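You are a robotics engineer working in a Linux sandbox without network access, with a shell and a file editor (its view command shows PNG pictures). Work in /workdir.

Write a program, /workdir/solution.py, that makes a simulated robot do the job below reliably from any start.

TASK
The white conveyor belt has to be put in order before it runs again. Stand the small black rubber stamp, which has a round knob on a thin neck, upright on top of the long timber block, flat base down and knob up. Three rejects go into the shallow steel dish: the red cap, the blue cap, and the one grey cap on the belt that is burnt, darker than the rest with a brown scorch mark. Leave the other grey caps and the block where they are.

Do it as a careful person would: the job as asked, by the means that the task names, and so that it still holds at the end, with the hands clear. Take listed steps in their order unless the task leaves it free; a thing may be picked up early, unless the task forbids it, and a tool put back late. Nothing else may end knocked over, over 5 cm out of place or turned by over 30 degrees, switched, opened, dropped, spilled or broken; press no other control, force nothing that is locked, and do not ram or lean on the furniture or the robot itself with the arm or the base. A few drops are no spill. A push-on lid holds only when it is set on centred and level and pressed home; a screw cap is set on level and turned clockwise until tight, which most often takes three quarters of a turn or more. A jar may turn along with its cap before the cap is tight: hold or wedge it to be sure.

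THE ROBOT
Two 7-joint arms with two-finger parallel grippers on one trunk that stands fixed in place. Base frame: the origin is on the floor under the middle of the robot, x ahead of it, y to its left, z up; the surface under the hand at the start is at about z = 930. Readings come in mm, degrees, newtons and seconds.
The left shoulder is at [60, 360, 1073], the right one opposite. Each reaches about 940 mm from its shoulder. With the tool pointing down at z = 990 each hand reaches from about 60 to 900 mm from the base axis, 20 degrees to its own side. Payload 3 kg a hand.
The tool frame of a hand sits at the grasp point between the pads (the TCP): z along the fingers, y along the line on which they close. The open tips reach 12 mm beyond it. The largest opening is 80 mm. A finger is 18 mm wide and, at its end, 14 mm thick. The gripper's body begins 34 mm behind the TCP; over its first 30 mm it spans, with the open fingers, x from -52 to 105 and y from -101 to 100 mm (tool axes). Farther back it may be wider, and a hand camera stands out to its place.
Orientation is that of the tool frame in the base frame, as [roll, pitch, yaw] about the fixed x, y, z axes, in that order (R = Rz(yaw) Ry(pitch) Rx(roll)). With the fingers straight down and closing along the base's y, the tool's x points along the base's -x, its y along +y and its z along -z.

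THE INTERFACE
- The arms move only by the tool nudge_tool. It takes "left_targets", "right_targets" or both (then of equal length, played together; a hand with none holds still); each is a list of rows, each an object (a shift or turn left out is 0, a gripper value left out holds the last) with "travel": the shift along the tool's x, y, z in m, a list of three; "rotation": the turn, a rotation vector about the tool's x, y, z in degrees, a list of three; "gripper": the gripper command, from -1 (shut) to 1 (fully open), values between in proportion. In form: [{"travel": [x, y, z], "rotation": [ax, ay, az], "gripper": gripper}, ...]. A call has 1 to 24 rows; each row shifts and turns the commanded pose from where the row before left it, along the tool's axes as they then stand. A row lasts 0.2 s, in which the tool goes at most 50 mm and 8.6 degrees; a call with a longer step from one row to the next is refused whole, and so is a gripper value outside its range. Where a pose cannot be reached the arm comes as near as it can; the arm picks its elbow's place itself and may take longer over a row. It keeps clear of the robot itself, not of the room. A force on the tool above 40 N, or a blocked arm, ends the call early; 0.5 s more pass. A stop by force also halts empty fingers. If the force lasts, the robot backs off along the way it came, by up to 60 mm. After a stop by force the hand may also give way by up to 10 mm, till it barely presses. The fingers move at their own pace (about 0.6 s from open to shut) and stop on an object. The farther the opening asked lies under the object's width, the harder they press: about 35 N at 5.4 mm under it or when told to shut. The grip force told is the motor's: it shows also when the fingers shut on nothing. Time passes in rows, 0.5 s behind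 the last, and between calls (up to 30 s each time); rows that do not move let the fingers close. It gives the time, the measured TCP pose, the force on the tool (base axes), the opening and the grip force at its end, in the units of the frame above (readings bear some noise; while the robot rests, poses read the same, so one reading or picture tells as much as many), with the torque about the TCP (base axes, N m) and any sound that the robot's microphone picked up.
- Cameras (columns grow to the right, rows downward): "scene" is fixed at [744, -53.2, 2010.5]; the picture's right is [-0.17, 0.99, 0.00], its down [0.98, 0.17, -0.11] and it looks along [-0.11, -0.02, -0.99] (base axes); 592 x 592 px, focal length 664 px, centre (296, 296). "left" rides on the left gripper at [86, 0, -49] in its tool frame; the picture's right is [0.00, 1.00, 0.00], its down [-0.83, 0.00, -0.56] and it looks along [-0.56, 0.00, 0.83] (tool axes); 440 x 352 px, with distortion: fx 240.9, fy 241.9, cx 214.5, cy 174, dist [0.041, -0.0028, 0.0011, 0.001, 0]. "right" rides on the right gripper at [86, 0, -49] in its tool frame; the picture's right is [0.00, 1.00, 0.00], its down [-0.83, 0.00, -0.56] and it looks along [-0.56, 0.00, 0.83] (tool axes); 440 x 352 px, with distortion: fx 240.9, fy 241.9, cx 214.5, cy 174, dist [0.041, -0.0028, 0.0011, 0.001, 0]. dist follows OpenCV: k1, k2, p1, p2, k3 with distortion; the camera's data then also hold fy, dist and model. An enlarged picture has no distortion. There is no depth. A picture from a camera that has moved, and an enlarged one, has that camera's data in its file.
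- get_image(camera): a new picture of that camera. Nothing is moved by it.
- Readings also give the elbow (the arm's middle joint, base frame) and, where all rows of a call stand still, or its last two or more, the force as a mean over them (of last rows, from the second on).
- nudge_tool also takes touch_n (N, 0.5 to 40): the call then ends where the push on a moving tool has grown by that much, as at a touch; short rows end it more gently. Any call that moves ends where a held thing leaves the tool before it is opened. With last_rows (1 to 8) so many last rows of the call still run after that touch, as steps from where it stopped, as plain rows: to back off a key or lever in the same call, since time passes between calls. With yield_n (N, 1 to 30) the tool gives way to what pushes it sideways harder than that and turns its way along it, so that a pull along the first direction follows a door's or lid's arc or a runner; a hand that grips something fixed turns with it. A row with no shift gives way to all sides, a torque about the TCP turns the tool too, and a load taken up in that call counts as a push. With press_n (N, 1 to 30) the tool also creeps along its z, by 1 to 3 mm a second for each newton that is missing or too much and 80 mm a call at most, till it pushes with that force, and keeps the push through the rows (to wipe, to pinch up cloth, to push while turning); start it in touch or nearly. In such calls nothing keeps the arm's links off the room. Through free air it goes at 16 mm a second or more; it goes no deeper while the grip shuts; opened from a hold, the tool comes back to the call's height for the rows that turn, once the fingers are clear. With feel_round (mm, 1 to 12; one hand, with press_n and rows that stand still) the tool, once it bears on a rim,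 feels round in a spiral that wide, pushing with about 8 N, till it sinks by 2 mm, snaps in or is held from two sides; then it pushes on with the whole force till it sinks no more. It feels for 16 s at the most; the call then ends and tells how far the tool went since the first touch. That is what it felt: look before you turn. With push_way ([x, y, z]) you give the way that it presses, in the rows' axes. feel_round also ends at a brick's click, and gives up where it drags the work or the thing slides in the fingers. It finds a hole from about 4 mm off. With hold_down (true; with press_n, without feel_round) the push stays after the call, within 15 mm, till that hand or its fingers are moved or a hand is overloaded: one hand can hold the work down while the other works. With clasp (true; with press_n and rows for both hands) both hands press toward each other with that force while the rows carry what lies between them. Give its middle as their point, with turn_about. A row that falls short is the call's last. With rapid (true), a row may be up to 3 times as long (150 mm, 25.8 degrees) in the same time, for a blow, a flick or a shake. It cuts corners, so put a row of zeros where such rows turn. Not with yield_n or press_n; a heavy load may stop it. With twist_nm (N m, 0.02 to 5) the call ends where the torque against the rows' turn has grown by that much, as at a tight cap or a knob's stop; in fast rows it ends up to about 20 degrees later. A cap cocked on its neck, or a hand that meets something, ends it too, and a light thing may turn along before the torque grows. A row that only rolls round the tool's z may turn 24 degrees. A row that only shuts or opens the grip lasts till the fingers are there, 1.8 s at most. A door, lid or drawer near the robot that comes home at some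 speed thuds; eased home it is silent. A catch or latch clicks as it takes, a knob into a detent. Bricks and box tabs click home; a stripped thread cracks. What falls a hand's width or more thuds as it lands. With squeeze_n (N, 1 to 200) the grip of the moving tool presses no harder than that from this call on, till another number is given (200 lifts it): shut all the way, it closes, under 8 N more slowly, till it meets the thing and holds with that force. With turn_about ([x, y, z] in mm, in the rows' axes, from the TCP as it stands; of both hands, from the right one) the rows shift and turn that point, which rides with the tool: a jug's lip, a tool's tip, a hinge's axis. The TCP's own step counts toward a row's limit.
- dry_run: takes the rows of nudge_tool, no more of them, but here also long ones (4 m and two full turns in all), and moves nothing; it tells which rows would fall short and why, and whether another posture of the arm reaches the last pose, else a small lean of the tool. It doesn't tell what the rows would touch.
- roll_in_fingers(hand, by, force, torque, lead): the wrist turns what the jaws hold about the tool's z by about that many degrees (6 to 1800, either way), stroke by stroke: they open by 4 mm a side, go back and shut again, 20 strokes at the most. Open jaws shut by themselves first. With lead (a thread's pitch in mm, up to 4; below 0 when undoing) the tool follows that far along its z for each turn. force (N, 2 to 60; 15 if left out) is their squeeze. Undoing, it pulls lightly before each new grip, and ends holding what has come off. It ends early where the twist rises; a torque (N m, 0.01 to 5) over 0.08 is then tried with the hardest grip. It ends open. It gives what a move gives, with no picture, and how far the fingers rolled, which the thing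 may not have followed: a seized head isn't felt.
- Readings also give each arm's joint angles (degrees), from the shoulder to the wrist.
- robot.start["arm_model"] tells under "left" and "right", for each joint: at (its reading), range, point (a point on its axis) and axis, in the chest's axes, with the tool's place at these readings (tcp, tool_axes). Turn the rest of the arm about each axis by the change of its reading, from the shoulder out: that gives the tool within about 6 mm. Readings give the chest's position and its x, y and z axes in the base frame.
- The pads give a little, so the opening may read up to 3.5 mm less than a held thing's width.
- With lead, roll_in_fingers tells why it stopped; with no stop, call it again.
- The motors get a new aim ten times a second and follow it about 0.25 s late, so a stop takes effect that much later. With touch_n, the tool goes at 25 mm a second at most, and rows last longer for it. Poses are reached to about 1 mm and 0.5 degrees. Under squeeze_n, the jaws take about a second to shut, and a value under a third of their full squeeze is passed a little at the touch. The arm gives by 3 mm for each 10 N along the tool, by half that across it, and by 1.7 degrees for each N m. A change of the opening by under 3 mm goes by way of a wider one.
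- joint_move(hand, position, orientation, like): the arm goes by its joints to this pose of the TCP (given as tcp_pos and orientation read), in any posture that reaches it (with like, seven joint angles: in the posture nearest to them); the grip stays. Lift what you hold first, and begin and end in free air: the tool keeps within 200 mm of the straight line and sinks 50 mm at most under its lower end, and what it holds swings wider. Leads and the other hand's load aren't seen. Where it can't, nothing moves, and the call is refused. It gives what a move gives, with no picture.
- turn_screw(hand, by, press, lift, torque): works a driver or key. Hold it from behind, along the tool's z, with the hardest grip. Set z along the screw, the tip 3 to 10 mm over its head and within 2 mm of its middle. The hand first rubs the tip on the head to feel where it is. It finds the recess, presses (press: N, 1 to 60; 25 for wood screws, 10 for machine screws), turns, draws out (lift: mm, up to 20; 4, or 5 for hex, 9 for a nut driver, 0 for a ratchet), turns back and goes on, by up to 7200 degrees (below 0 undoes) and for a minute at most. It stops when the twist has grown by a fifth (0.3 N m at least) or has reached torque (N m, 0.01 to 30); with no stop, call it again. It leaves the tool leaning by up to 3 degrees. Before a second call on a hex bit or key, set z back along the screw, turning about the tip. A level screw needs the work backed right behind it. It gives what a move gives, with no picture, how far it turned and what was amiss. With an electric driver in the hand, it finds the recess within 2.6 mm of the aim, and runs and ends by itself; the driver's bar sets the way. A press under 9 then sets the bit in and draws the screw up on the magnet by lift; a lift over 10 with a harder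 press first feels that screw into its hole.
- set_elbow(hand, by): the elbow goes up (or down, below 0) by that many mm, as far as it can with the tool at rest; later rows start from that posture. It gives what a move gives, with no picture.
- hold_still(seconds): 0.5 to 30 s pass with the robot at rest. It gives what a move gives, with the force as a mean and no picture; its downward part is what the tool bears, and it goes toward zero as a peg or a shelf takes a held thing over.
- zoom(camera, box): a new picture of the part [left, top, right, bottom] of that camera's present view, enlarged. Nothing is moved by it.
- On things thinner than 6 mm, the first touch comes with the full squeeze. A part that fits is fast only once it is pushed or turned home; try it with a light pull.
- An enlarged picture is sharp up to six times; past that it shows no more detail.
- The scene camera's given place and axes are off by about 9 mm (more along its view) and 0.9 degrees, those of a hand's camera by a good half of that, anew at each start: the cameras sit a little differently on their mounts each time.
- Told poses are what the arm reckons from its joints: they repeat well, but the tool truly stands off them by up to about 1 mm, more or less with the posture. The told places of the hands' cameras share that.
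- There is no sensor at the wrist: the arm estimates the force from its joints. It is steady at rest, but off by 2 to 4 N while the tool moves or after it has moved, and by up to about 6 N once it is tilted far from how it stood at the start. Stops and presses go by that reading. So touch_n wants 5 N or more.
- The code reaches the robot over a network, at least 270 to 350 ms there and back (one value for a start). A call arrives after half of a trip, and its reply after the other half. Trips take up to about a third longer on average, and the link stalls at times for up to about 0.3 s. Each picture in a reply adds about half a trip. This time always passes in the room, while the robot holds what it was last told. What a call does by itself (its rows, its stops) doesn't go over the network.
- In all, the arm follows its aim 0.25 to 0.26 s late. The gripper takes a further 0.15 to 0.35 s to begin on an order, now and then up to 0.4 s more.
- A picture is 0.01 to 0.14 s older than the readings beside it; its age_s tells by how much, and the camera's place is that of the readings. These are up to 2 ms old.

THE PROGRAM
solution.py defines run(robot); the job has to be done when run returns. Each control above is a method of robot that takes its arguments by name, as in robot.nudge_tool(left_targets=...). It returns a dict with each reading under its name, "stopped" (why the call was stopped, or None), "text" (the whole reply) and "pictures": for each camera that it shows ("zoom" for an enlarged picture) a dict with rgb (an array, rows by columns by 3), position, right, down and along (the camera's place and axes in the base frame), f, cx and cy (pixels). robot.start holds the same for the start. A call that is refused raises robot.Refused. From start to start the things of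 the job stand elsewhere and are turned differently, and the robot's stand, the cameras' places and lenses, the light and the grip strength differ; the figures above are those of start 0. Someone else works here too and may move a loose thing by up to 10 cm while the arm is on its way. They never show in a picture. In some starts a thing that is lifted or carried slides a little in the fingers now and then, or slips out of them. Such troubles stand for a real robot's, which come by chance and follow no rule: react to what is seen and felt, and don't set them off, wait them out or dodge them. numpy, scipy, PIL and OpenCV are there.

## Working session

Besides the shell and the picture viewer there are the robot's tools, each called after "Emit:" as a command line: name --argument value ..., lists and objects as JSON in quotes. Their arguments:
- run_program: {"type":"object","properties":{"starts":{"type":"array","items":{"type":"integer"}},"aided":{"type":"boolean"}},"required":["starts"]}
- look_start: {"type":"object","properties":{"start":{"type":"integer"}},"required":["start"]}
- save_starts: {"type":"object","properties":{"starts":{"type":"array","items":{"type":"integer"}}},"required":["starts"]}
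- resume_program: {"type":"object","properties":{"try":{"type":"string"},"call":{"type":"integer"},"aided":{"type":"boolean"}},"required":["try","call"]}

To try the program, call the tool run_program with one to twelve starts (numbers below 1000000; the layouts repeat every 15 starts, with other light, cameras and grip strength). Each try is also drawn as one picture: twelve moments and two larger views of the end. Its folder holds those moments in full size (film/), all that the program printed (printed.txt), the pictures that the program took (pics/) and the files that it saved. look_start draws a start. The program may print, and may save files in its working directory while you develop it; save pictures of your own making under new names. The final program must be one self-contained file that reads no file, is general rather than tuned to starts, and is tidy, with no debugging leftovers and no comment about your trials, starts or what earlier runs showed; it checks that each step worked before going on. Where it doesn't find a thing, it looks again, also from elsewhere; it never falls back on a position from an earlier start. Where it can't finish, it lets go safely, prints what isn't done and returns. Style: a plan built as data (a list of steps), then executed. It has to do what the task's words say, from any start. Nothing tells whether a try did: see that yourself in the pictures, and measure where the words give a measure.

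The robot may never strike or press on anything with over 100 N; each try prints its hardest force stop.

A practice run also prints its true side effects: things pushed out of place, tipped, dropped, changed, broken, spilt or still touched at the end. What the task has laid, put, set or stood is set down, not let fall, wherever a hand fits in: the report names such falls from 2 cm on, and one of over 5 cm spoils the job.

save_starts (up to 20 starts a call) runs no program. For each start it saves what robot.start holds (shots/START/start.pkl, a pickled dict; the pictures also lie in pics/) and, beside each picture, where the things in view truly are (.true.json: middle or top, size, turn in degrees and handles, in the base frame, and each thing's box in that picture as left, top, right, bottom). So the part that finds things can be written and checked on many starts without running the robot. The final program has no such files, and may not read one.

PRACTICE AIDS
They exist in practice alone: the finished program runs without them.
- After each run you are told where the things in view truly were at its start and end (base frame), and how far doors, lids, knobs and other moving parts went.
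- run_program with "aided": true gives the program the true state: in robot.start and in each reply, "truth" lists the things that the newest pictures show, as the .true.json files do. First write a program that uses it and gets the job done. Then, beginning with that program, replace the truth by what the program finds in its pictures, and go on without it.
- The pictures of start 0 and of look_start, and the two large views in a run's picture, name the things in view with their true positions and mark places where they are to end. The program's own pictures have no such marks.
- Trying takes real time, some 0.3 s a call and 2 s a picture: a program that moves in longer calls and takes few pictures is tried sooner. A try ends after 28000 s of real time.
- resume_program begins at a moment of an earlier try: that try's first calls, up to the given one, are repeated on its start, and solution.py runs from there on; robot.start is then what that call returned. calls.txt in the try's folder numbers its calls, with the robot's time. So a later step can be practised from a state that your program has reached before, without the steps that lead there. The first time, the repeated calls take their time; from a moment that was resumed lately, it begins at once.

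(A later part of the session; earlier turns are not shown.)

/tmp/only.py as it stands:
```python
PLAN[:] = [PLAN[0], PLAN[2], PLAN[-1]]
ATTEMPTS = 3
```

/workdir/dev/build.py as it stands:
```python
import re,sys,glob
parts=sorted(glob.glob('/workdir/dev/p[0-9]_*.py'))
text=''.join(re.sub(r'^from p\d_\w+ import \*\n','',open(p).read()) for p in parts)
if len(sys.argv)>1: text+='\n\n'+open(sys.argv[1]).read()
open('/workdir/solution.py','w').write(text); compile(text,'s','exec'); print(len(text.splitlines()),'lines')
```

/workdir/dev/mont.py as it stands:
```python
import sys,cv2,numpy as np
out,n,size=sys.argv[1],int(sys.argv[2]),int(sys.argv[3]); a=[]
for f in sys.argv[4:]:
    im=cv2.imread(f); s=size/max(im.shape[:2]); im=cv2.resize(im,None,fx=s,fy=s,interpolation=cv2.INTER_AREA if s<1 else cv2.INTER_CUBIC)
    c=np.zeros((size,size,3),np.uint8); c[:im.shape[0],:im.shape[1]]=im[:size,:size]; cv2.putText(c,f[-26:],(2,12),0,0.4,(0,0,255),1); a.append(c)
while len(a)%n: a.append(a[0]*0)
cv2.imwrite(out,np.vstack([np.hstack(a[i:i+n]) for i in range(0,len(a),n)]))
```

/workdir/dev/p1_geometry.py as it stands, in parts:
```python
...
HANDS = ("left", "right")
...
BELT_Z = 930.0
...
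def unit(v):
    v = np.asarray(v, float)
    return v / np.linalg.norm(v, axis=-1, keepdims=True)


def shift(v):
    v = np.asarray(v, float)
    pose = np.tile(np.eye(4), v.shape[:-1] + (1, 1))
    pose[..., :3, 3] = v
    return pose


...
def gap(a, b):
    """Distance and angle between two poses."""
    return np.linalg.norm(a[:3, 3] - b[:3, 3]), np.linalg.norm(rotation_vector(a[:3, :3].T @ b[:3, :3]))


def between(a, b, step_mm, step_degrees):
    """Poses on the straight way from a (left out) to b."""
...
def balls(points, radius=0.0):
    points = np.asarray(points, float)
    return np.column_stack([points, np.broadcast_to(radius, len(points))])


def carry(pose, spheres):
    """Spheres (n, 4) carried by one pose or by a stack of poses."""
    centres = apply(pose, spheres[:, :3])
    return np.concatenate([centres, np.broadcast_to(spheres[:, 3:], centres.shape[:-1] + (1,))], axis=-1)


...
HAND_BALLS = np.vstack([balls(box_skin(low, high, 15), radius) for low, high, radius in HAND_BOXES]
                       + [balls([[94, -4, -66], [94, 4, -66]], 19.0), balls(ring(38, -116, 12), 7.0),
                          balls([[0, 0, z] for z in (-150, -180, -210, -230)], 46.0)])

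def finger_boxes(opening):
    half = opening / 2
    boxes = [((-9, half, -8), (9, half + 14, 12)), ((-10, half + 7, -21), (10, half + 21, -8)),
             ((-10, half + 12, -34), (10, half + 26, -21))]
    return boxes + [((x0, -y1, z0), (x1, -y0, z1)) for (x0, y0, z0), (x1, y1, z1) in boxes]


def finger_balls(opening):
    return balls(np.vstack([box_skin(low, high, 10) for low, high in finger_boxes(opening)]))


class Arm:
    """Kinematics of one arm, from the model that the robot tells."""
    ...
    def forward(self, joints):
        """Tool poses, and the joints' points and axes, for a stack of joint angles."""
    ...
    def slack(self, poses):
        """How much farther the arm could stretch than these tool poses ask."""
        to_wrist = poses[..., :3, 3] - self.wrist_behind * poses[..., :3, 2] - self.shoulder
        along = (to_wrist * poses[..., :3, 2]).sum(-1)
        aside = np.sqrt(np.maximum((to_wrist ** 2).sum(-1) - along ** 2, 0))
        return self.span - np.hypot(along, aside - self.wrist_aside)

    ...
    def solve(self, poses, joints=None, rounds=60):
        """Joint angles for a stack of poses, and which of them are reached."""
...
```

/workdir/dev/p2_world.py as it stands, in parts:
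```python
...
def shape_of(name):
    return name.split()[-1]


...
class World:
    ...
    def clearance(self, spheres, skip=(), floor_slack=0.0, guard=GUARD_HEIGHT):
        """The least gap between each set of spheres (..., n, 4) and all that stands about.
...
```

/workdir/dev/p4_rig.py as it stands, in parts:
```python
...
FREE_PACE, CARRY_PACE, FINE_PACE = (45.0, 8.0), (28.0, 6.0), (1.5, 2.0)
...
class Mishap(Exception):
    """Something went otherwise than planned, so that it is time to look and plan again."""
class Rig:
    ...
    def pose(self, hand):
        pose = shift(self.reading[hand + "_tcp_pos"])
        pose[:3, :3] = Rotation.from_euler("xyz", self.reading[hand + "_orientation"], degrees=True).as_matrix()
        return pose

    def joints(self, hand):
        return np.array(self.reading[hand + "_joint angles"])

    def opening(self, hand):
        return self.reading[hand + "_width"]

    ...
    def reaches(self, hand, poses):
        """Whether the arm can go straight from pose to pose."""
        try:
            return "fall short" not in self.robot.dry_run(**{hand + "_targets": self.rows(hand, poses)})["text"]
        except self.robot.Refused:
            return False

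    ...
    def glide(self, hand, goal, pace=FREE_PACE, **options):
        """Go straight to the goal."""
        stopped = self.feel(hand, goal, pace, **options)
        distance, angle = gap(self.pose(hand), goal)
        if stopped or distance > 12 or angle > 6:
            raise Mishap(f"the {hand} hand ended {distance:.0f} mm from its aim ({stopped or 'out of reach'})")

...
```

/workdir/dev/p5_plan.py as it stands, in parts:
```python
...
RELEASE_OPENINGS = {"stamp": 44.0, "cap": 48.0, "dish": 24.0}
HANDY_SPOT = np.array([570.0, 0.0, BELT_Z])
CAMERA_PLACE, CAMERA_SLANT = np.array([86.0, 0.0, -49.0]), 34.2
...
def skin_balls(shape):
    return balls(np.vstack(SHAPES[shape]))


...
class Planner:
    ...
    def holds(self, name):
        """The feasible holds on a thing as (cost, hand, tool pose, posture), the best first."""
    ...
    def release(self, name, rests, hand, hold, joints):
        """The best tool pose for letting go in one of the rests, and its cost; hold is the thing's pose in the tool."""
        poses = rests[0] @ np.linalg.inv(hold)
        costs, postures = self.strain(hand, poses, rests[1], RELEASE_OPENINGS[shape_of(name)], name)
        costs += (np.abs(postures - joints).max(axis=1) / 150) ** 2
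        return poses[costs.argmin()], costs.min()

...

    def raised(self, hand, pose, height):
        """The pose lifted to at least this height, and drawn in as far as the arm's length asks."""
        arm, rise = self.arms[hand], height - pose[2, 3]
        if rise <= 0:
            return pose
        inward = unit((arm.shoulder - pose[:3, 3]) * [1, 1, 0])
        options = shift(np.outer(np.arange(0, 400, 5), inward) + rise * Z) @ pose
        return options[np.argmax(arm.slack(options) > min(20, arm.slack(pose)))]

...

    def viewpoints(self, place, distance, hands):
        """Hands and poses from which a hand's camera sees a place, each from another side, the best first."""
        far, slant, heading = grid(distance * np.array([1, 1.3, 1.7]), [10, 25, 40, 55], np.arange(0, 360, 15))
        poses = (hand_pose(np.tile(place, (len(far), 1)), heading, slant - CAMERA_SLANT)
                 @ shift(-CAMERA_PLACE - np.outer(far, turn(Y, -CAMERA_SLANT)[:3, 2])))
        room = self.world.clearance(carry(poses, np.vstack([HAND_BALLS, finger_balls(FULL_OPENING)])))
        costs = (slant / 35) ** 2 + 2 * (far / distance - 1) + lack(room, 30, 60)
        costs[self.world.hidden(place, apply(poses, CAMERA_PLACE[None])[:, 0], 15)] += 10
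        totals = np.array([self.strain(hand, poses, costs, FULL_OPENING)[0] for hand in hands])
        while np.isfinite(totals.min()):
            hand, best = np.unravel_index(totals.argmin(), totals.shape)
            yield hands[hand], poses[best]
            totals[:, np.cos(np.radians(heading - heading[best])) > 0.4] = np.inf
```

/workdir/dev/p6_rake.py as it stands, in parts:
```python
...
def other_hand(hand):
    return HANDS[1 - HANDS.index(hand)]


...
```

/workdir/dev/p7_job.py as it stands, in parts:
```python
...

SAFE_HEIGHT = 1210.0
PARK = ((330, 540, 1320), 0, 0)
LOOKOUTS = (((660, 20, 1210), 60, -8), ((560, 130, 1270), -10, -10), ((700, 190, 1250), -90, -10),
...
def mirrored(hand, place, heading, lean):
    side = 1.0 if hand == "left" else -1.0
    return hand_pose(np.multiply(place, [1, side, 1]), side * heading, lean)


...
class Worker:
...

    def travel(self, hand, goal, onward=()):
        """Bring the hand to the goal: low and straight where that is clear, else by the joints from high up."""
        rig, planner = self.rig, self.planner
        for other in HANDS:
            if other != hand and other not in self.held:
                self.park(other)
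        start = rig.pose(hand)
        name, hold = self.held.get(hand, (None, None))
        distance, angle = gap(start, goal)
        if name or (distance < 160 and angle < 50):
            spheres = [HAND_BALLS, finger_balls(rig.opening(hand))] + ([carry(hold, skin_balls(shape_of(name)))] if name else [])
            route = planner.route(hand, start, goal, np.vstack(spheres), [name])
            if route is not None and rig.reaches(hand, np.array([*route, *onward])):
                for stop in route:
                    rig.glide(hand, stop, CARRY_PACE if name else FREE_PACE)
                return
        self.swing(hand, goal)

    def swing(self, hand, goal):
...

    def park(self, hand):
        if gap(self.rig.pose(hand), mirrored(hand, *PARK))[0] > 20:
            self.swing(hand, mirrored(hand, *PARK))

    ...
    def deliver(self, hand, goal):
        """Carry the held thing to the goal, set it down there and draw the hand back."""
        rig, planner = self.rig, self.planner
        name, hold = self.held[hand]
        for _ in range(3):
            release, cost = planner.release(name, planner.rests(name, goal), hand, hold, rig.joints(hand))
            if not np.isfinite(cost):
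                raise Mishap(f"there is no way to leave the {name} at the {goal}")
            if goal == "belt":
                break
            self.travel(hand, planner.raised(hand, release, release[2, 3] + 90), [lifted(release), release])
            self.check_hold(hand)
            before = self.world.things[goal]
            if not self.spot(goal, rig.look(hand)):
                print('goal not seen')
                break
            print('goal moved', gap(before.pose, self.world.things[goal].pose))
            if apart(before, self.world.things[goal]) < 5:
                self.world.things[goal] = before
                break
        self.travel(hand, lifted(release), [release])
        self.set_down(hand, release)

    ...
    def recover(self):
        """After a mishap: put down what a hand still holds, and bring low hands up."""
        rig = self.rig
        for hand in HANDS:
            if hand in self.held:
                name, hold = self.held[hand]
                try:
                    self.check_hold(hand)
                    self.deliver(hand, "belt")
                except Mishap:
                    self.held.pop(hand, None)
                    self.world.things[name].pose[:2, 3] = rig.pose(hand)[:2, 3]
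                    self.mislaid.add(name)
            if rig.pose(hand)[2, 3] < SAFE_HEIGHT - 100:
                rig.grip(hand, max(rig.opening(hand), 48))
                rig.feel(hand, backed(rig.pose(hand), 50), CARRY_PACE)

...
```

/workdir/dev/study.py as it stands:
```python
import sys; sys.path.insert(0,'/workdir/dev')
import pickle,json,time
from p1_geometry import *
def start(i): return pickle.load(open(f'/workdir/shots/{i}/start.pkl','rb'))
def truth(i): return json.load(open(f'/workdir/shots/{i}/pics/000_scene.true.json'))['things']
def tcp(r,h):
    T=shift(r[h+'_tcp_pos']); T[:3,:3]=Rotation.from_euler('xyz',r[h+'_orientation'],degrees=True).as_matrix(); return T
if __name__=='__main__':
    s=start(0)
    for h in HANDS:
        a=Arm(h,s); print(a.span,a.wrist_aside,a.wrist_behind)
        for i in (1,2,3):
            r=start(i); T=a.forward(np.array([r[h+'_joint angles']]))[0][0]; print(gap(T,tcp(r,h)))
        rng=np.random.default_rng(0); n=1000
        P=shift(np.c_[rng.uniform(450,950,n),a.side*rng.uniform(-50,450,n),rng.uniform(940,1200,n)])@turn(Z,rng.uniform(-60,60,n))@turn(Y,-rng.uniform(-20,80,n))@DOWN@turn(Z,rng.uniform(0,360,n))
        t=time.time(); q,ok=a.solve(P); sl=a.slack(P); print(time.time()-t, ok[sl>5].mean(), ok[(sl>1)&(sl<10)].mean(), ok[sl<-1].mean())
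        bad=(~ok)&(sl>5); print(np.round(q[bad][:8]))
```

View /tmp/m.png

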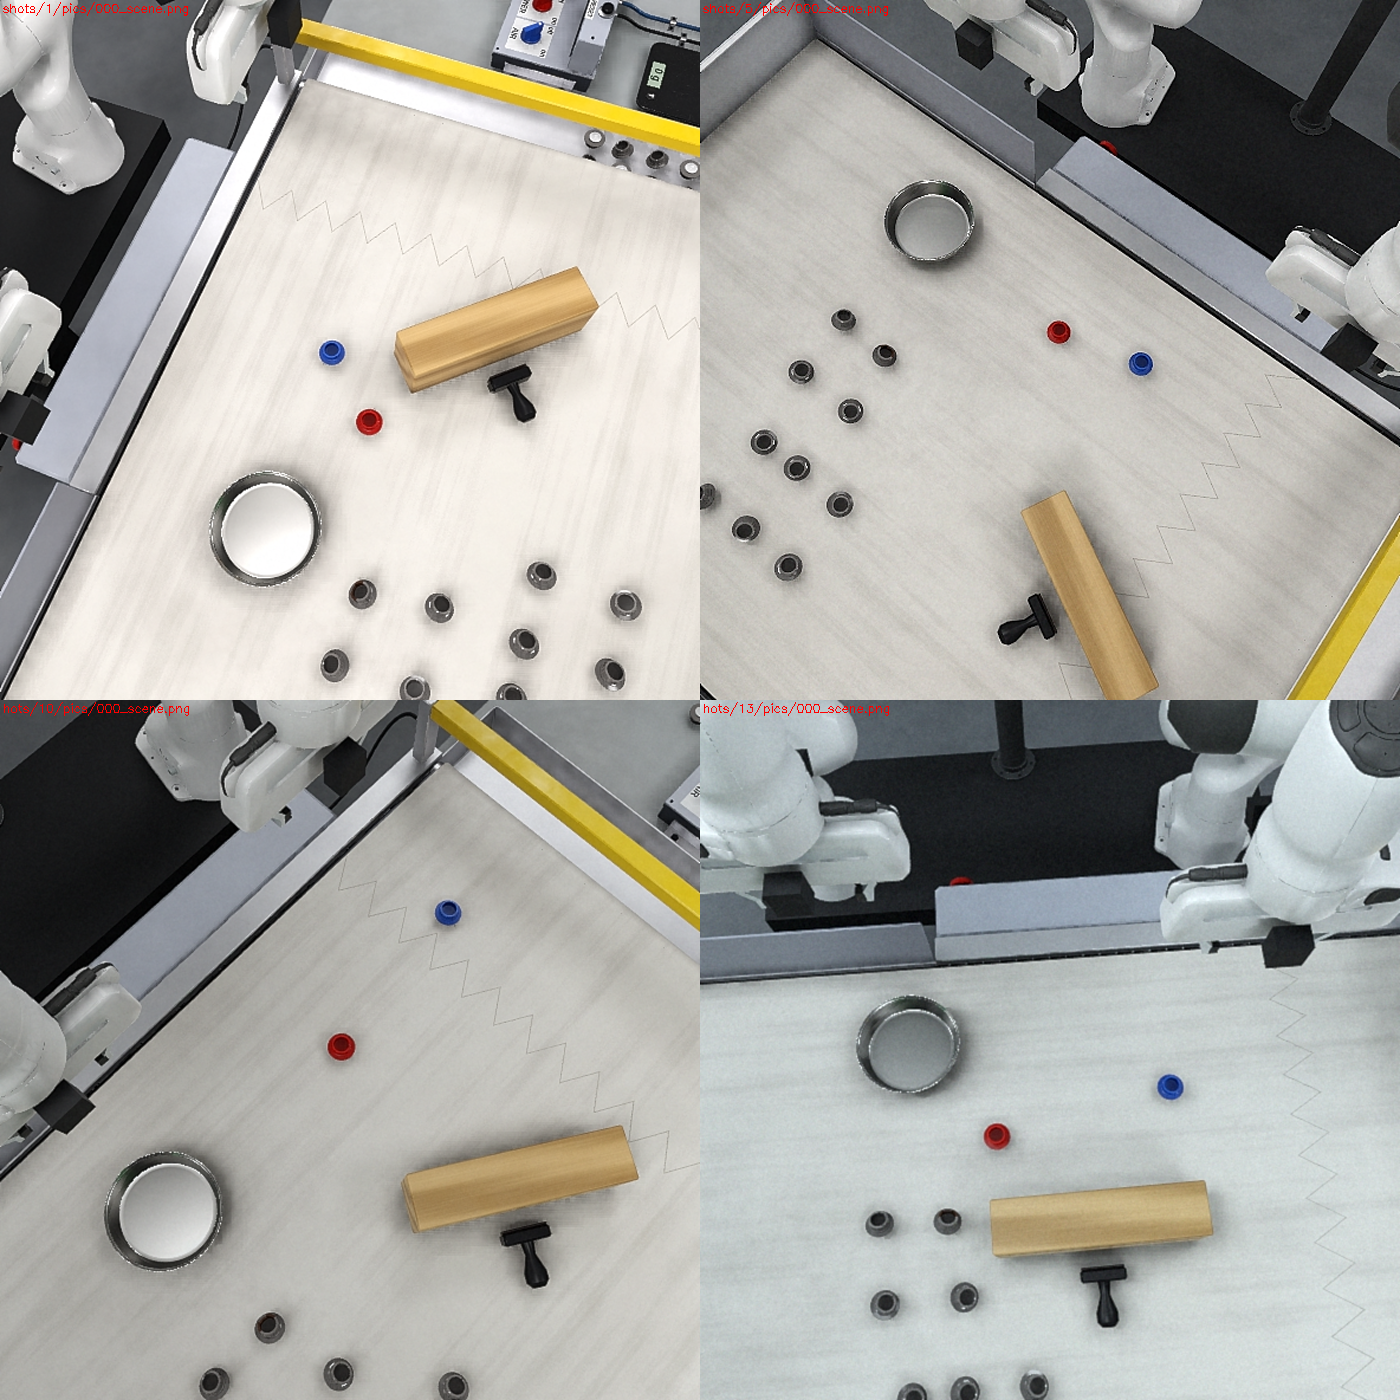

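```bash
cd /workdir/runs; cat 011_start5/printed.txt | cut -c1-330; echo; tail -30 011_start5/calls.txt | cut -c1-220; for d in 007_start* 010_* 011_*; do echo $d $(stat -c '%w %y' $d | cut -c12-19,48-55); done; cat 011_start0/printed.txt | cut -c1-300
```

```text
stroke (-90, 90) [-5. 60. 15. 55. 21.] [1.7] [ True] [26.8]
stroke (90, 270) [  6.  52. 215.  38.  25.] [inf] [ True] [6.3]
stroke (-90, 90) [-3. 58. 22. 45. 22.] [2.] [ True] [16.7]
stroke (90, 270) [ -4.  54. 199.  51.  27.] [inf] [ True] [14.4]
handover 0.5617684134581514 240.0 0 620.0 -120.0 170.0 240.0 0.0
handover 0.5617444918162422 240.0 1 620.0 -120.0 170.0 240.0 0.0
stroke (-90, 90) [-5. 60. 15. 55. 21.] [1.7] [ True] [26.8]
stroke (90, 270) [  6.  52. 215.  38.  25.] [inf] [ True] [6.3]
stroke (-90, 90) [-3. 58. 22. 45. 22.] [2.] [ True] [16.7]
stroke (90, 270) [ -4.  54. 199.  51.  27.] [inf] [ True] [14.4]
handover 0.5345503332292684 240.0 0 620.0 -120.0 170.0 240.0 0.0
handover 0.5345500312240545 240.0 1 620.0 -120.0 170.0 240.0 0.0
gripped dish 4.5 (np.float64(3.2615386901329604), np.float64(1.2252383089073022))
   [refused] joint_move it found no way there; nothing moved
   [refused] joint_move it found no way there; nothing moved
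stand the stamp on the block: the left arm finds no way to its goal
set down dish stopped in row 9 (right hand): the force on the tool changed by as much as was asked; the commanded pose now lies on the row's line, as far along as the tool got [ 0.1 -0.1  3.8] [0.3, 1.6, -0.6] 3.9
stroke (-90, 90) [-5. 60. 15. 55. 21.] [1.7] [ True] [26.8]
stroke (90, 270) [  6.  52. 215.  38.  25.] [inf] [ True] [6.3]
stroke (-90, 90) [-3. 58. 22. 45. 22.] [2.] [ True] [16.7]
stroke (90, 270) [ -4.  54. 199.  51.  27.] [inf] [ True] [14.4]
handover 0.5238312968454634 240.0 0 620.0 -120.0 170.0 240.0 0.0
handover 0.5238391298132694 240.0 1 620.0 -120.0 170.0 240.0 0.0
Not done: stand the stamp on the block
real 324 s

31 90.9 s nudge_tool
32 91.3 s get_image
33 115.6 s nudge_tool
34 116.9 s nudge_tool
35 121.4 s joint_move
36 123.0 s nudge_tool
37 123.4 s get_image
38 124.8 s nudge_tool
39 127.0 s nudge_tool
40 129.0 s nudge_tool
41 130.6 s nudge_tool
42 131.0 s dry_run
43 133.6 s nudge_tool
44 135.3 s nudge_tool
45 136.5 s dry_run
46 138.9 s nudge_tool
47 140.5 s nudge_tool
48 143.1 s nudge_tool
49 144.9 s nudge_tool
50 146.6 s nudge_tool
51 147.6 s nudge_tool
52 149.5 s nudge_tool
53 150.7 s nudge_tool
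54 172.4 s nudge_tool
55 173.9 s nudge_tool
56 179.2 s joint_move
57 180.9 s nudge_tool
58 181.2 s get_image
59 183.1 s nudge_tool
60 185.6 s joint_move
007_start0 12:59:3413:00:30
007_start1 12:59:3613:00:29
007_start2 12:59:3713:00:31
007_start3 12:59:0213:00:01
007_start4 12:59:0513:00:03
007_start5 12:59:0212:59:58
007_start6 12:59:0413:00:00
007_start7 12:59:3513:00:27
010_start0 13:30:0813:39:24
010_start3 13:30:0813:38:03
011_start0 14:00:1314:05:22
011_start5 14:00:1314:06:03
move stamp left block 0.8813120256948015
gripped stamp 29.0 (np.float64(0.7906444692554387), np.float64(0.4275824724395425))
   [dry] left hand would fall short: row 2, 3, 4 (row 2: joint 2, 7 at its end (1 is at the shoulder); short by 15.0 mm and 16.0 degrees; another posture of the arm reaches the last pose)
   [refused] joint_move it found no way there; nothing moved
   [refused] joint_move it found no way there; nothing moved
stand the stamp on the block: the left arm finds no way to its goal
set down stamp stopped in row 12 (left hand): the force on the tool changed by as much as was asked; the commanded pose now lies on the row's line, as far along as the tool got [0.2 0.2 0.1] [0.3, 0.5, -0.2] 28.8
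move stamp right block 0.21929611171295366
gripped stamp 29.0 (np.float64(0.15842563743561214), np.float64(0.12212455962287071))
goal not seen
set down stamp stopped in row 11 (right hand): the force on the tool changed by as much as was asked; the commanded pose now lies on the row's line, as far along as the tool got [-0.2  1.   1.5] [-1.3, -2.0, 1.4] 29.0
All done.
real 281 s
```

```bash
cd /workdir/dev; python3 -c "
from study import *
np.set_printoptions(precision=1,suppress=True,linewidth=200)
s=start(5)
for h in HANDS:
    a=Arm(h,s); print(a.low,a.high); print(a.points); print(a.axes); print(a.home)
print(s['text'][:1500])
"
```

```text
[-164.  -99. -164.    6. -164.  -33. -209.] [164.  99. 164. 174. 164. 179. 119.]
[[  60.1  359.9 1072.9]
 [  60.1  359.9 1072.9]
 [  40.3  361.9 1388.3]
 [ 119.8  340.5 1393.4]
 [ 467.7  245.5 1549.2]
 [ 467.7  245.5 1549.2]
 [ 552.6  222.5 1442.2]]
[[ 0.   0.  -1. ]
 [ 0.1  1.   0. ]
 [ 0.1 -0.  -1. ]
 [ 0.3  1.   0. ]
 [-0.9  0.3 -0.2]
 [ 0.3  1.   0. ]
 [-0.   0.   1. ]]
[  5.7  -3.6   9.3  82.3   0.6 101.2  15.1]
[-164.  -99. -164.    6. -164.  -33. -209.] [164.  99. 164. 174. 164. 179. 119.]
[[  60.1 -360.1 1072.9]
 [  60.1 -360.1 1072.9]
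 [ -24.4 -368.8 1377.3]
 [  53.6 -353.8 1399.4]
 [ 413.8 -283.4 1539.3]
 [ 413.8 -283.4 1539.3]
 [ 500.1 -267.  1432.2]]
[[ 0.   0.   1. ]
 [-0.1  1.   0. ]
 [-0.3 -0.   1. ]
 [-0.2  1.  -0. ]
 [ 1.   0.2  0.2]
 [-0.2  1.   0. ]
 [-0.   0.  -1. ]]
[  5.9 -15.6   4.8  96.8   1.3  98.8  10.7]
t: 0.0
left_tcp_pos: [552.5, 222.7, 1342.0]
left_orientation: [-180.0, 0.0, 180.0]
left_contact_force: [0.0, 0.0, 0.0]
left_torque: [0.0, 0.0, 0.0]
left_width: 80.1
left_gripper_force: 0.0
left_joint angles: [5.7, -3.6, 9.3, 82.3, 0.6, 101.2, 15.1]
left_elbow: [120.0, 340.9, 1393.0]
right_tcp_pos: [499.9, -266.9, 1332.4]
right_orientation: [-180.0, -0.1, 180.0]
right_contact_force: [0.0, 0.0, 0.0]
right_torque: [0.0, 0.0, 0.0]
right_width: 80.1
right_gripper_force: 0.1
right_joint angles: [5.9, -15.6, 4.8, 96.8, 1.3, 98.8, 10.7]
right_elbow: [53.9, -353.8, 1399.1]
chest position: [0.1, -0.1, 1072.9]
chest axes: [[1.0, 0.0, 0.0], [0.0, 1.0, 0.0], [0.0, 0.0, 1.0]]
```

```bash
cd /workdir/dev; python3 - <<'E'
import re
p=open('p5_plan.py').read()
old=p[p.index('    def raised(self, hand, pose, height):'):p.index('    def viewpoints(')]
new='''    def raised(self, hand, pose, rise):
        """The pose lifted by so much, and drawn in as far as the arm's length asks."""
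        arm = self.arms[hand]
        if rise <= 0:
            return pose
        inward = unit((arm.shoulder - pose[:3, 3]) * [1, 1, 0])
        options = shift(np.outer(np.arange(0, 400, 5), inward) + rise * Z) @ pose
        return options[np.argmax(arm.slack(options) > min(20, arm.slack(pose)))]

    def aloft(self, hand, pose, spheres):
        """The pose raised till the spheres and the wrist stand above everything on the belt."""
        placed = carry(pose, np.vstack([spheres, WRIST_BALL]))
        return self.raised(hand, pose, SAFE_LEVEL - (placed[:, 2] - placed[:, 3]).min())

    def route(self, hand, start, goal, spheres, skip):
        """The lowest clear way of straight legs from start to goal, or None."""
        wanted = min(20, self.world.clearance(carry(np.array([start, goal]), spheres), skip).min() - 1)
        for height in np.arange(min(start[2, 3], goal[2, 3]), BELT_Z + 400, 25):
            stops = [start, *(self.raised(hand, end, height - end[2, 3]) for end in (start, goal)), goal]
            legs = [(a, b) for a, b in zip(stops, stops[1:]) if a is not b]
            way = np.concatenate([between(a, b, 15, 6) for a, b in legs])
            if self.world.clearance(carry(way, spheres), skip).min() > wanted:
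                return np.array([b for _, b in legs])
        return None

    def flight(self, hand, joints, goal, spheres):
        """Poses and postures, a short swing apart, that lead aloft from a posture to a place over the goal."""
        arm, over = self.arms[hand], self.aloft(hand, goal, spheres)
        last = arm.solve(over[None], arm.solve(goal[None])[0])[0][0]
        way = np.linspace(joints, last, 2 + int(np.abs(last - joints).max() / SWING))[1:]
        poses = np.array([*(self.aloft(hand, pose, spheres) for pose in arm.forward(way)[0][:-1]), over])
        return poses, arm.solve(poses, way)[0]

'''
p=p.replace(old,new).replace("HANDY_SPOT = np","SAFE_LEVEL, SWING = BELT_Z + 230, 50.0\nHANDY_SPOT = np")
open('p5_plan.py','w').write(p)
p=open('p1_geometry.py').read()
p=p.replace("\n\ndef finger_boxes","WRIST_BALL = balls([[0, 0, -210]], 110.0)\n\n\ndef finger_boxes",1)
open('p1_geometry.py','w').write(p)
p=open('p7_job.py').read()
old=p[p.index('    def travel(self'):p.index('    def park(self')]
new='''    def bulk(self, hand):
        """Spheres, in the tool's frame, that cover a hand and what it holds."""
        load = [carry(hold, skin_balls(shape_of(name))) for name, hold in [self.held[hand]]] if hand in self.held else []
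        return np.vstack([HAND_BALLS, finger_balls(self.rig.opening(hand)), *load])

    def travel(self, hand, goal, onward=()):
        """Bring the hand to the goal: low and straight where that is clear, else by the joints from high up."""
        rig, planner = self.rig, self.planner
        if other_hand(hand) not in self.held:
            self.park(other_hand(hand))
        start, name = rig.pose(hand), self.held.get(hand, [None])[0]
        distance, angle = gap(start, goal)
        if name or (distance < 160 and angle < 50):
            route = planner.route(hand, start, goal, self.bulk(hand), [name])
            if route is not None and rig.reaches(hand, np.array([*route, *onward])):
                for stop in route:
                    rig.glide(hand, stop, CARRY_PACE if name else FREE_PACE)
                return
        self.fly(hand, goal)

    def fly(self, hand, goal):
        rig, bulk = self.rig, self.bulk(hand)
        pace = CARRY_PACE if hand in self.held else FREE_PACE
        rig.glide(hand, self.planner.aloft(hand, rig.pose(hand), bulk), pace)
        swung = [rig.swing(hand, *stop) for stop in zip(*self.planner.flight(hand, rig.joints(hand), goal, bulk))]
        if not swung[-1]:
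            raise Mishap(f"the {hand} arm finds no way to its goal")
        rig.glide(hand, goal, pace)

'''
p=p.replace(old,new).replace("self.swing(hand, mirrored(hand, *PARK))","self.fly(hand, mirrored(hand, *PARK))")
p=p.replace("planner.raised(hand, release, release[2, 3] + 90)","planner.raised(hand, release, 90)")
p=p.replace("SAFE_HEIGHT = 1210.0\n","").replace("SAFE_HEIGHT - 100","SAFE_LEVEL - 40")
open('p7_job.py','w').write(p)
p=open('p4_rig.py').read()
p=p.replace('''        """Go straight to the goal."""
''','''        """Go straight to the goal."""
        if max(gap(self.pose(hand), goal)) < 1:
            return
''')
open('p4_rig.py','w').write(p)
E
grep -n "WRIST_BALL" -B4 -A3 p1_geometry.py
cat hook.py /tmp/only.py > /tmp/x.py; python3 build.py /tmp/x.py
```

```text
123-              ((-22, -85, -142), (22, 92, -118), 8.0))
124-HAND_BALLS = np.vstack([balls(box_skin(low, high, 15), radius) for low, high, radius in HAND_BOXES]
125-                       + [balls([[94, -4, -66], [94, 4, -66]], 19.0), balls(ring(38, -116, 12), 7.0),
126-                          balls([[0, 0, z] for z in (-150, -180, -210, -230)], 46.0)])
127:WRIST_BALL = balls([[0, 0, -210]], 110.0)
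128-
129-
130-def finger_boxes(opening):
1506 lines
```

Emit:
run_program --starts '[0,5,13,1,10]'

```text
start 0: the program ran to its end; ended at 157 s after 73 calls; force stops 0; side effects: none; picture: runs/012_start0/film.png
truly, at the start (base frame, mm): rubber stamp middle [769.0, 129.0, 945.0], turned -171.0 degrees; tall timber block middle [785.0, 34.0, 975.0], turned -171.0 degrees; moulded cap middle [697.0, -118.0, 941.0], turned 37.0 degrees; steel parts dish middle [472.0, -367.0, 951.0], turned 146.0 degrees; moulded cap middle [548.0, 214.0, 941.0], turned -95.0 degrees; burnt cap middle [717.0, -283.0, 942.0], turned 150.0 degrees; moulded cap middle [713.0, -377.0, 942.0], turned 170.0 degrees
truly, at the end (base frame, mm): rubber stamp middle [784.0, 35.0, 1059.0], turned 10.0 degrees; tall timber block middle [785.0, 34.0, 975.0], turned -171.0 degrees; moulded cap middle [697.0, -118.0, 941.0], turned 37.0 degrees; steel parts dish middle [472.0, -367.0, 951.0], turned 146.0 degrees; moulded cap middle [548.0, 214.0, 941.0], turned -95.0 degrees; burnt cap middle [717.0, -283.0, 942.0], turned 150.0 degrees
move stamp left block 0.882908688696762
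gripped stamp 28.8 (np.float64(1.4681843417058238), np.float64(0.41662332550989406))
   [dry] left hand would fall short: row 2, 3, 4 (row 2: joint 2, 7 at its end (1 is at the shoulder); short by 14.0 mm and 16.0 degrees; another posture of the arm reaches the last pose)
goal not seen
set down stamp stopped in row 10 (left hand): the force on the tool changed by as much as was asked; the commanded pose now lies on the row's line, as far along as the tool got [ 0.2 -0.4  0.8] [0.0, -1.7, 0.5] 28.8
All done.
real 258 s

start 5: the program ran to its end; ended at 341 s after 129 calls; force stops 0; side effects: dish was pushed out of place; dish was dropped, not set down; picture: runs/012_start5/film.png
truly, at the start (base frame, mm): rubber stamp middle [994.0, 147.0, 945.0], turned 64.0 degrees; tall timber block middle [907.0, 190.0, 975.0], turned 64.0 degrees; moulded cap middle [612.0, -87.0, 941.0], turned 46.0 degrees; steel parts dish middle [598.0, -373.0, 951.0], turned 51.0 degrees; moulded cap middle [573.0, 50.0, 941.0], turned -70.0 degrees; burnt cap middle [817.0, -283.0, 942.0], turned 150.0 degrees
truly, at the end (base frame, mm): rubber stamp middle [994.0, 147.0, 945.0], turned 64.0 degrees; tall timber block middle [907.0, 190.0, 975.0], turned 64.0 degrees; moulded cap middle [502.0, 28.0, 942.0], turned -127.0 degrees; steel parts dish middle [608.0, -137.0, 951.0], turned 103.0 degrees; moulded cap middle [573.0, 50.0, 941.0], turned -70.0 degrees; burnt cap middle [817.0, -283.0, 942.0], turned 150.0 degrees
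truly, parts that move: conveyor emergency stop slides from 0 (shut) to 8 (open) mm: 0 at the start, 0 to 0 on the way, 0 at the end
.6]
stroke (90, 270) [ 23.  56. 164.  83.   9.] [3.5] [ True] [4.2]
handover 0.5615835885154956 240.0 0 620.0 -120.0 170.0 240.0 0.0
handover 0.5615597754345805 240.0 1 620.0 -120.0 170.0 240.0 0.0
stroke (-90, 90) [-5. 60. 14. 56. 21.] [1.7] [ True] [26.7]
stroke (90, 270) [  5.  52. 214.  38.  25.] [inf] [ True] [7.]
stroke (-90, 90) [-4. 58. 21. 45. 22.] [2.] [ True] [17.6]
stroke (90, 270) [ 23.  56. 164.  83.   9.] [3.5] [ True] [4.2]
handover 0.6314438975025252 255.0 0 620.0 -120.0 170.0 270.0 25.0
handover 0.6477243519424577 240.0 1 620.0 -120.0 170.0 240.0 0.0
stroke (-90, 90) [-5. 60. 14. 56. 21.] [1.7] [ True] [26.7]
stroke (90, 270) [  5.  52. 214.  38.  25.] [inf] [ True] [7.]
stroke (-90, 90) [-4. 58. 21. 45. 22.] [2.] [ True] [17.6]
stroke (90, 270) [ 23.  56. 164.  83.   9.] [3.5] [ True] [4.2]
handover 0.6350994709064718 300.0 0 620.0 -120.0 170.0 300.0 25.0
handover 0.7733707400690828 240.0 1 620.0 -120.0 170.0 240.0 0.0
gripped dish 3.0 (np.float64(2.8706656872436582), np.float64(1.1448025437734815))
passed 32.1 [-2.0, 1.2, 1.7] [1.7, -1.1, -1.1] 2.7
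after 0.0 [-1.9, -2.1, 1.5] [0.21, -0.05, 0.1]
stroke (-90, 90) [-5. 59. 12. 58. 21.] [1.7] [ True] [23.6]
stroke (90, 270) [  5.  52. 216.  36.  26.] [inf] [ True] [6.8]
dipped (np.float64(1.49336927481366), np.float64(0.11140704860072766)) [ 30.   65.9 -39.5  49.3  79.3  22.5 -61.9] [0.1, -2.2, 0.3] [0.01, -0.09, -0.16]
swept None (np.float64(2.4268752622342538), np.float64(0.2832575505581768)) 0.0
stamp now [959.6 164.8 945. ] -26.1971756378728
stroke (-90, 90) [-4. 61. 15. 56. 21.] [1.7] [ True] [26.9]
stroke (90, 270) [  6.  52. 216.  36.  25.] [inf] [ True] [6.7]
   [dry] left hand would fall short: row 1, 2 (row 1: joint 1, 6 at its end (1 is at the shoulder); short by 93.0 mm and 0.0 degrees; another posture of the arm reaches the last pose)
dipped (np.float64(0.4399172672467157), np.float64(0.24705118581483032)) [  5.1  58.9  11.   57.8  11.5   3.6 -37.8] [-0.4, -1.7, 0.9] [0.18, -0.08, 0.05]
swept None (np.float64(2.3039245356630227), np.float64(0.3607531668087989)) 0.0
stamp now [959.5 164.8 945. ] -26.12713356461147
stroke (-90, 90) [-5. 61. 14. 57. 21.] [1.7] [ True] [26.6]
stroke (90, 270) [  5.  51. 215.  37.  25.] [inf] [ True] [6.2]
stand the stamp on the block: the left hand ended 27 mm from its aim (stopped in row 17 (left hand): the arm was blocked (forearm on something outside); the commanded pose is now the measured one)
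Not done: stand the stamp on the block
real 588 s

start 13: the program ran to its end; ended at 1211 s after 485 calls; force stops 0; side effects: dish was pushed out of place; dish was dropped, not set down; picture: runs/012_start13/film.png
truly, at the start (base frame, mm): rubber stamp middle [882.0, 74.0, 945.0], turned 91.0 degrees; tall timber block middle [785.0, 73.0, 975.0], turned 91.0 degrees; moulded cap middle [654.0, -59.0, 941.0], turned -87.0 degrees; steel parts dish middle [514.0, -179.0, 951.0], turned -107.0 degrees; moulded cap middle [600.0, 198.0, 941.0], turned -150.0 degrees; burnt cap middle [767.0, -133.0, 942.0], turned 150.0 degrees
truly, at the end (base frame, mm): rubber stamp middle [882.0, 74.0, 945.0], turned 91.0 degrees; tall timber block middle [785.0, 73.0, 975.0], turned 91.0 degrees; moulded cap middle [764.0, -138.0, 942.0], turned -74.0 degrees; steel parts dish middle [649.0, -28.0, 951.0], turned -152.0 degrees; moulded cap middle [600.0, 198.0, 941.0], turned -150.0 degrees; burnt cap middle [800.0, -157.0, 942.0], turned 155.0 degrees
truly, parts that move: conveyor emergency stop slides from 0 (shut) to 8 (open) mm: 0 at the start, 0 to 0 on the way, 0 at the end
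76.9   14.2   15.9 -149.4] [-0.2, -0.2, -1.4] [0.08, 0.07, 0.03]
swept None (np.float64(0.8454984741516887), np.float64(0.17088597131880862)) 0.0
stamp now [841.6  72.1 945. ] 1.4029183145050033
stroke (-90, 90) [  8.  38. -17.  53. -34.] [0.8] [ True] [47.8]
stroke (90, 270) [ -1.  45. 143.  41. -28.] [0.7] [ True] [71.4]
dipped (np.float64(1.1984922260845343), np.float64(0.45603054211766203)) [  31.1   41.9  -11.    77.9   14.4   15.9 -150.7] [0.5, 1.4, -2.1] [-0.02, 0.05, -0.14]
swept None (np.float64(2.854350223604645), np.float64(0.7854943574471422)) 0.0
stamp now [841.8  72.6 945. ] 1.388540627188407
stroke (-90, 90) [  4.  33. -22.  50. -34.] [0.8] [ True] [30.1]
stroke (90, 270) [ -7.  41. 138.  43. -28.] [0.7] [ True] [57.]
dipped (np.float64(1.060121215352708), np.float64(0.42189544351646047)) [  27.    42.7   -6.9   72.6   14.8   24.7 -151.9] [-2.3, 0.4, -1.0] [-0.04, -0.13, 0.05]
swept None (np.float64(1.430305895451893), np.float64(0.2818290965461368)) 0.0
stamp now [842.   72.6 945. ] 1.3904712742140195
stroke (-90, 90) [  6.  38. -20.  51. -32.] [0.7] [ True] [50.9]
stroke (90, 270) [-13.  37. 131.  47. -28.] [0.6] [ True] [38.6]
dipped (np.float64(0.6922384031931114), np.float64(0.4549338933295989)) [  14.7   46.3   10.2   64.4    0.4   33.7 -145. ] [-1.2, 0.0, -1.6] [-0.12, 0.1, -0.04]
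swept None (np.float64(2.547367109390842), np.float64(0.4788630402262278)) 0.0
stamp now [841.9  72.3 945. ] 1.4881664215235784
stroke (-90, 90) [  3.  33. -23.  50. -35.] [0.8] [ True] [29.5]
stroke (90, 270) [ -7.  41. 138.  51. -27.] [0.6] [ True] [54.1]
dipped (np.float64(0.43105097965352746), np.float64(0.2926095530507413)) [  10.1   44.8   17.2   71.   -15.8   25.3 -134.5] [-1.8, 0.2, -1.7] [0.0, -0.09, 0.02]
swept None (np.float64(2.7412273821716386), np.float64(0.48536308532335265)) 0.0
stamp now [841.9  72.7 945. ] 1.4858239923723733
stroke (-90, 90) [  5.  38. -21.  50. -32.] [0.8] [ True] [51.4]
stroke (90, 270) [ -7.  41. 138.  52. -28.] [0.6] [ True] [53.4]
dipped (np.float64(0.6540254226264091), np.float64(0.29401364003685004)) [  12.7   44.4   13.6   71.   -11.    25.1 -137.1] [0.1, 1.0, -1.0] [-0.13, 0.12, -0.04]
swept None (np.float64(2.5609198515974767), np.float64(0.37355427771110256)) 0.0
stamp now [841.8  72.4 945. ] 1.4525875776786772
passed 0.0 [0.1, 0.7, 0.0] [-0.5, 0.7, -2.1] 0.0
after 0.0 [-0.7, 2.2, 0.1] [-0.23, 0.08, 0.16]
set down dish None [-0.5  1.6 -9. ] [-1.5, 1.8, -0.2] 0.0
Not done: stand the stamp on the block
real 1844 s

start 1: the program ran to its end; ended at 217 s after 84 calls; force stops 0; side effects: dish was pushed out of place; picture: runs/012_start1/film.png
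truly, at the start (base frame, mm): rubber stamp middle [985.0, 99.0, 945.0], turned 41.0 degrees; tall timber block middle [921.0, 172.0, 975.0], turned 41.0 degrees; moulded cap middle [796.0, -9.0, 941.0], turned -47.0 degrees; steel parts dish middle [718.0, -200.0, 951.0], turned -9.0 degrees; moulded cap middle [707.0, 72.0, 941.0], turned -71.0 degrees; burnt cap middle [867.0, -233.0, 942.0], turned 150.0 degrees
truly, at the end (base frame, mm): rubber stamp middle [985.0, 99.0, 945.0], turned 41.0 degrees; tall timber block middle [921.0, 172.0, 975.0], turned 41.0 degrees; moulded cap middle [796.0, -9.0, 941.0], turned -47.0 degrees; steel parts dish middle [606.0, -86.0, 951.0], turned 40.0 degrees; moulded cap middle [707.0, 72.0, 941.0], turned -71.0 degrees; burnt cap middle [867.0, -233.0, 942.0], turned 150.0 degrees
truly, parts that move: conveyor emergency stop slides from 0 (shut) to 8 (open) mm: 0 at the start, 0 to 0 on the way, 0 at the end
stroke (-90, 90) [-17.  55.  23.  47.  21.] [4.5] [ True] [2.7]
stroke (90, 270) [ -6.  53. 225.  24.  20.] [inf] [ True] [0.5]
stroke (-90, 90) [38. 74. 90.  1. 23.] [6.2] [ True] [1.7]
stroke (90, 270) [  9.  60. 166.  78.   1.] [6.3] [ True] [0.8]
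handover 0.5181950721925963 240.0 0 620.0 0.0 170.0 240.0 0.0
handover 0.5182325928191663 240.0 1 620.0 0.0 170.0 240.0 0.0
gripped dish 3.1 (np.float64(2.8323963954573137), np.float64(1.1361185884391158))
   [refused] joint_move it found no way there; nothing moved
stand the stamp on the block: the left arm finds no way to its goal
set down dish stopped in row 9 (right hand): the force on the tool changed by as much as was asked; the commanded pose now lies on the row's line, as far along as the tool got [ 0.2 -1.1  3.4] [1.1, -2.5, -2.1] 2.7
stroke (-90, 90) [-17.  55.  23.  47.  21.] [4.5] [ True] [2.7]
stroke (90, 270) [ -6.  53. 225.  24.  20.] [inf] [ True] [0.5]
stroke (-90, 90) [38. 74. 90.  1. 23.] [inf] [ True] [1.7]
stroke (90, 270) [  9.  60. 166.  78.   1.] [6.3] [ True] [0.8]
handover 0.5724017616961639 225.0 0 620.0 0.0 170.0 240.0 0.0
handover 0.5610537106042817 210.0 1 620.0 0.0 170.0 240.0 0.0
stroke (-90, 90) [-17.  55.  23.  47.  21.] [4.5] [ True] [2.7]
stroke (90, 270) [ -6.  53. 225.  24.  20.] [inf] [ True] [0.5]
stroke (-90, 90) [38. 74. 90.  1. 23.] [6.2] [ True] [1.7]
stroke (90, 270) [  9.  60. 166.  78.   1.] [6.3] [ True] [0.8]
handover 0.6391020664910507 285.0 0 620.0 -120.0 170.0 270.0 25.0
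handover 0.5659019270365188 255.0 1 620.0 0.0 170.0 240.0 0.0
Not done: stand the stamp on the block
real 396 s

start 10: the program ran to its end; ended at 107 s after 45 calls; force stops 0; side effects: none; picture: runs/012_start10/film.png
truly, at the start (base frame, mm): rubber stamp middle [1001.0, 59.0, 945.0], turned 56.0 degrees; tall timber block middle [921.0, 113.0, 975.0], turned 56.0 degrees; moulded cap middle [630.0, 96.0, 941.0], turned -144.0 degrees; steel parts dish middle [621.0, -222.0, 951.0], turned -106.0 degrees; moulded cap middle [603.0, 350.0, 941.0], turned 13.0 degrees; burnt cap middle [817.0, -233.0, 942.0], turned 150.0 degrees
truly, at the end (base frame, mm): rubber stamp middle [1001.0, 59.0, 945.0], turned 56.0 degrees; tall timber block middle [921.0, 113.0, 975.0], turned 56.0 degrees; moulded cap middle [630.0, 96.0, 941.0], turned -144.0 degrees; steel parts dish middle [621.0, -222.0, 951.0], turned -106.0 degrees; moulded cap middle [603.0, 350.0, 941.0], turned 13.0 degrees; burnt cap middle [817.0, -233.0, 942.0], turned 150.0 degrees
stroke (-90, 90) [-11.  65.  11.  50.  19.] [inf] [False] [-0.8]
stroke (90, 270) [ -5.  60. 204.  35.  19.] [inf] [False] [-10.]
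stroke (-90, 90) [-8. 44. 12. 41. 34.] [inf] [False] [-38.9]
stroke (90, 270) [ -5.  60. 205.  29.  28.] [inf] [False] [-10.2]
stroke (-90, 90) [-11.  67.  10.  46.  21.] [inf] [False] [-10.7]
stroke (90, 270) [ -2.  58. 202.  37.  19.] [inf] [False] [-2.2]
stroke (-90, 90) [ 3. 51. 41. 21. 26.] [inf] [False] [-22.8]
stroke (90, 270) [-10.  59. 190.  48.  33.] [inf] [False] [-8.8]
stand the stamp on the block: the stamp lies out of reach, even for the dish as a rake
stroke (-90, 90) [-11.  65.  11.  50.  19.] [inf] [False] [-0.8]
stroke (90, 270) [ -5.  60. 204.  35.  19.] [inf] [False] [-10.]
stroke (-90, 90) [-8. 44. 12. 41. 34.] [inf] [False] [-38.9]
stroke (90, 270) [ -5.  60. 205.  29.  28.] [inf] [False] [-10.2]
stroke (-90, 90) [-11.  67.  10.  46.  21.] [inf] [False] [-10.7]
stroke (90, 270) [ -2.  58. 202.  37.  19.] [inf] [False] [-2.2]
stroke (-90, 90) [ 3. 51. 41. 21. 26.] [inf] [False] [-22.8]
stroke (90, 270) [-10.  59. 190.  48.  33.] [inf] [False] [-8.8]
stand the stamp on the block: the stamp lies out of reach, even for the dish as a rake
stroke (-90, 90) [-11.  65.  11.  50.  19.] [inf] [False] [-0.8]
stroke (90, 270) [ -5.  60. 204.  35.  19.] [inf] [False] [-10.]
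stroke (-90, 90) [-8. 44. 12. 41. 34.] [inf] [False] [-38.9]
stroke (90, 270) [ -5.  60. 205.  29.  28.] [inf] [False] [-10.2]
stroke (-90, 90) [-11.  67.  10.  46.  21.] [inf] [False] [-10.7]
stroke (90, 270) [ -2.  58. 202.  37.  19.] [inf] [False] [-2.2]
stroke (-90, 90) [ 3. 51. 41. 21. 26.] [inf] [False] [-22.8]
stroke (90, 270) [-10.  59. 190.  48.  33.] [inf] [False] [-8.8]
stand the stamp on the block: the stamp lies out of reach, even for the dish as a rake
Not done: stand the stamp on the block
real 276 s
```

```bash
cd /workdir/runs; grep -n -B1 -A2 "passed" 012_start13/printed.txt | cut -c1-200 | head -20; ls 012_start5/pics | grep png | tr '\n' ' '; ls 012_start13/pics | grep png | head -30 | tr '\n' ' '; sed -n 40,75p 012_start5/calls.txt | tr '\n' ';'
```

```text
7-gripped dish 5.1 (np.float64(0.4407698533626738), np.float64(1.2252383089072627))
8:passed 30.8 [-3.6, 6.2, -0.9] [2.1, -3.3, -2.4] 4.4
9-after 0.0 [0.3, 3.2, -1.3] [-0.19, 0.0, -0.22]
10-stroke (-90, 90) [  1.  32. -23.  49. -30.] [0.6] [ True] [32.2]
--
39-stamp now [841.6  72.4 945. ] 1.3798954935629169
40:passed 0.0 [0.2, 1.6, -0.2] [2.1, 2.6, -2.2] 0.0
41-after 0.0 [-0.1, 2.3, -0.7] [-0.2, 0.08, 0.14]
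42-set down dish stopped in row 13 (right hand): the force on the tool changed by as much as was asked; the commanded pose now lies on the row's line, as far along as the tool got [ 0.5 -0.  -4.1] [-1
--
55-gripped dish 4.0 (np.float64(1.8809364193263396), np.float64(1.2252383089072612))
56:passed 33.1 [-0.4, 5.2, -0.7] [1.8, -1.0, -0.7] 2.9
57-after 0.0 [1.0, 3.1, -2.2] [-0.34, 0.06, -0.29]
58-stroke (-90, 90) [  3.  33. -23.  49. -35.] [0.8] [ True] [30.4]
--
87-stamp now [841.8  72.4 945. ] 1.4525875776786772
88:passed 0.0 [0.1, 0.7, 0.0] [-0.5, 0.7, -2.1] 0.0
89-after 0.0 [-0.7, 2.2, 0.1] [-0.23, 0.08, 0.16]
90-set down dish None [-0.5  1.6 -9. ] [-1.5, 1.8, -0.2] 0.0
000_left.png 000_right.png 000_scene.png 003_scene.png 008_left.png 012_left.png 015_left.png 019_left.png 023_left.png 033_right.png 037_right.png 041_right.png 044_right.png 048_right.png 053_right.png 063_right.png 068_right.png 082_left.png 083_scene.png 091_right.png 100_scene.png 103_scene.png 106_scene.png 115_right.png 118_scene.png 126_scene.png 129_scene.png 132_scene.png 139_right.png 143_scene.png 000_left.png 000_right.png 000_scene.png 005_scene.png 010_left.png 014_left.png 017_left.png 023_left.png 026_left.png 037_right.png 041_right.png 045_right.png 049_right.png 053_right.png 062_right.png 076_left.png 077_scene.png 085_right.png 092_scene.png 095_scene.png 100_scene.png 109_right.png 116_right.png 124_scene.png 127_scene.png 131_scene.png 139_right.png 146_right.png 153_scene.png 156_scene.png 40 97.7 s nudge_tool;41 99.5 s joint_move;42 101.2 s nudge_tool;43 101.5 s get_image;44 124.7 s nudge_tool;45 126.3 s nudge_tool;46 128.3 s joint_move;47 130.4 s joint_move;48 132.5 s joint_move;49 134.5 s joint_move;50 136.1 s nudge_tool;51 136.5 s get_image;52 158.6 s nudge_tool;53 159.0 s dry_run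;54 161.0 s nudge_tool;55 161.4 s get_image;56 162.7 s nudge_tool;57 164.8 s nudge_tool;58 166.6 s nudge_tool;59 168.2 s nudge_tool;60 168.6 s dry_run;61 172.1 s nudge_tool;62 173.7 s nudge_tool;63 175.8 s joint_move;64 177.7 s joint_move;65 179.7 s joint_move;66 181.1 s nudge_tool;67 181.5 s get_image;68 182.0 s get_image;69 183.6 s nudge_tool;70 185.9 s nudge_tool;71 187.8 s nudge_tool;72 189.3 s nudge_tool;73 191.4 s nudge_tool;74 192.6 s nudge_tool;75 193.0 s get_image;
```

```bash
cd /workdir/runs; python3 ../dev/mont.py /tmp/m.png 3 520 012_start5/pics/082_left.png 012_start5/pics/083_scene.png 012_start5/pics/091_right.png 012_start13/pics/076_left.png 012_start13/pics/077_scene.png 012_start13/pics/085_right.png
```

```text
(no output)
```

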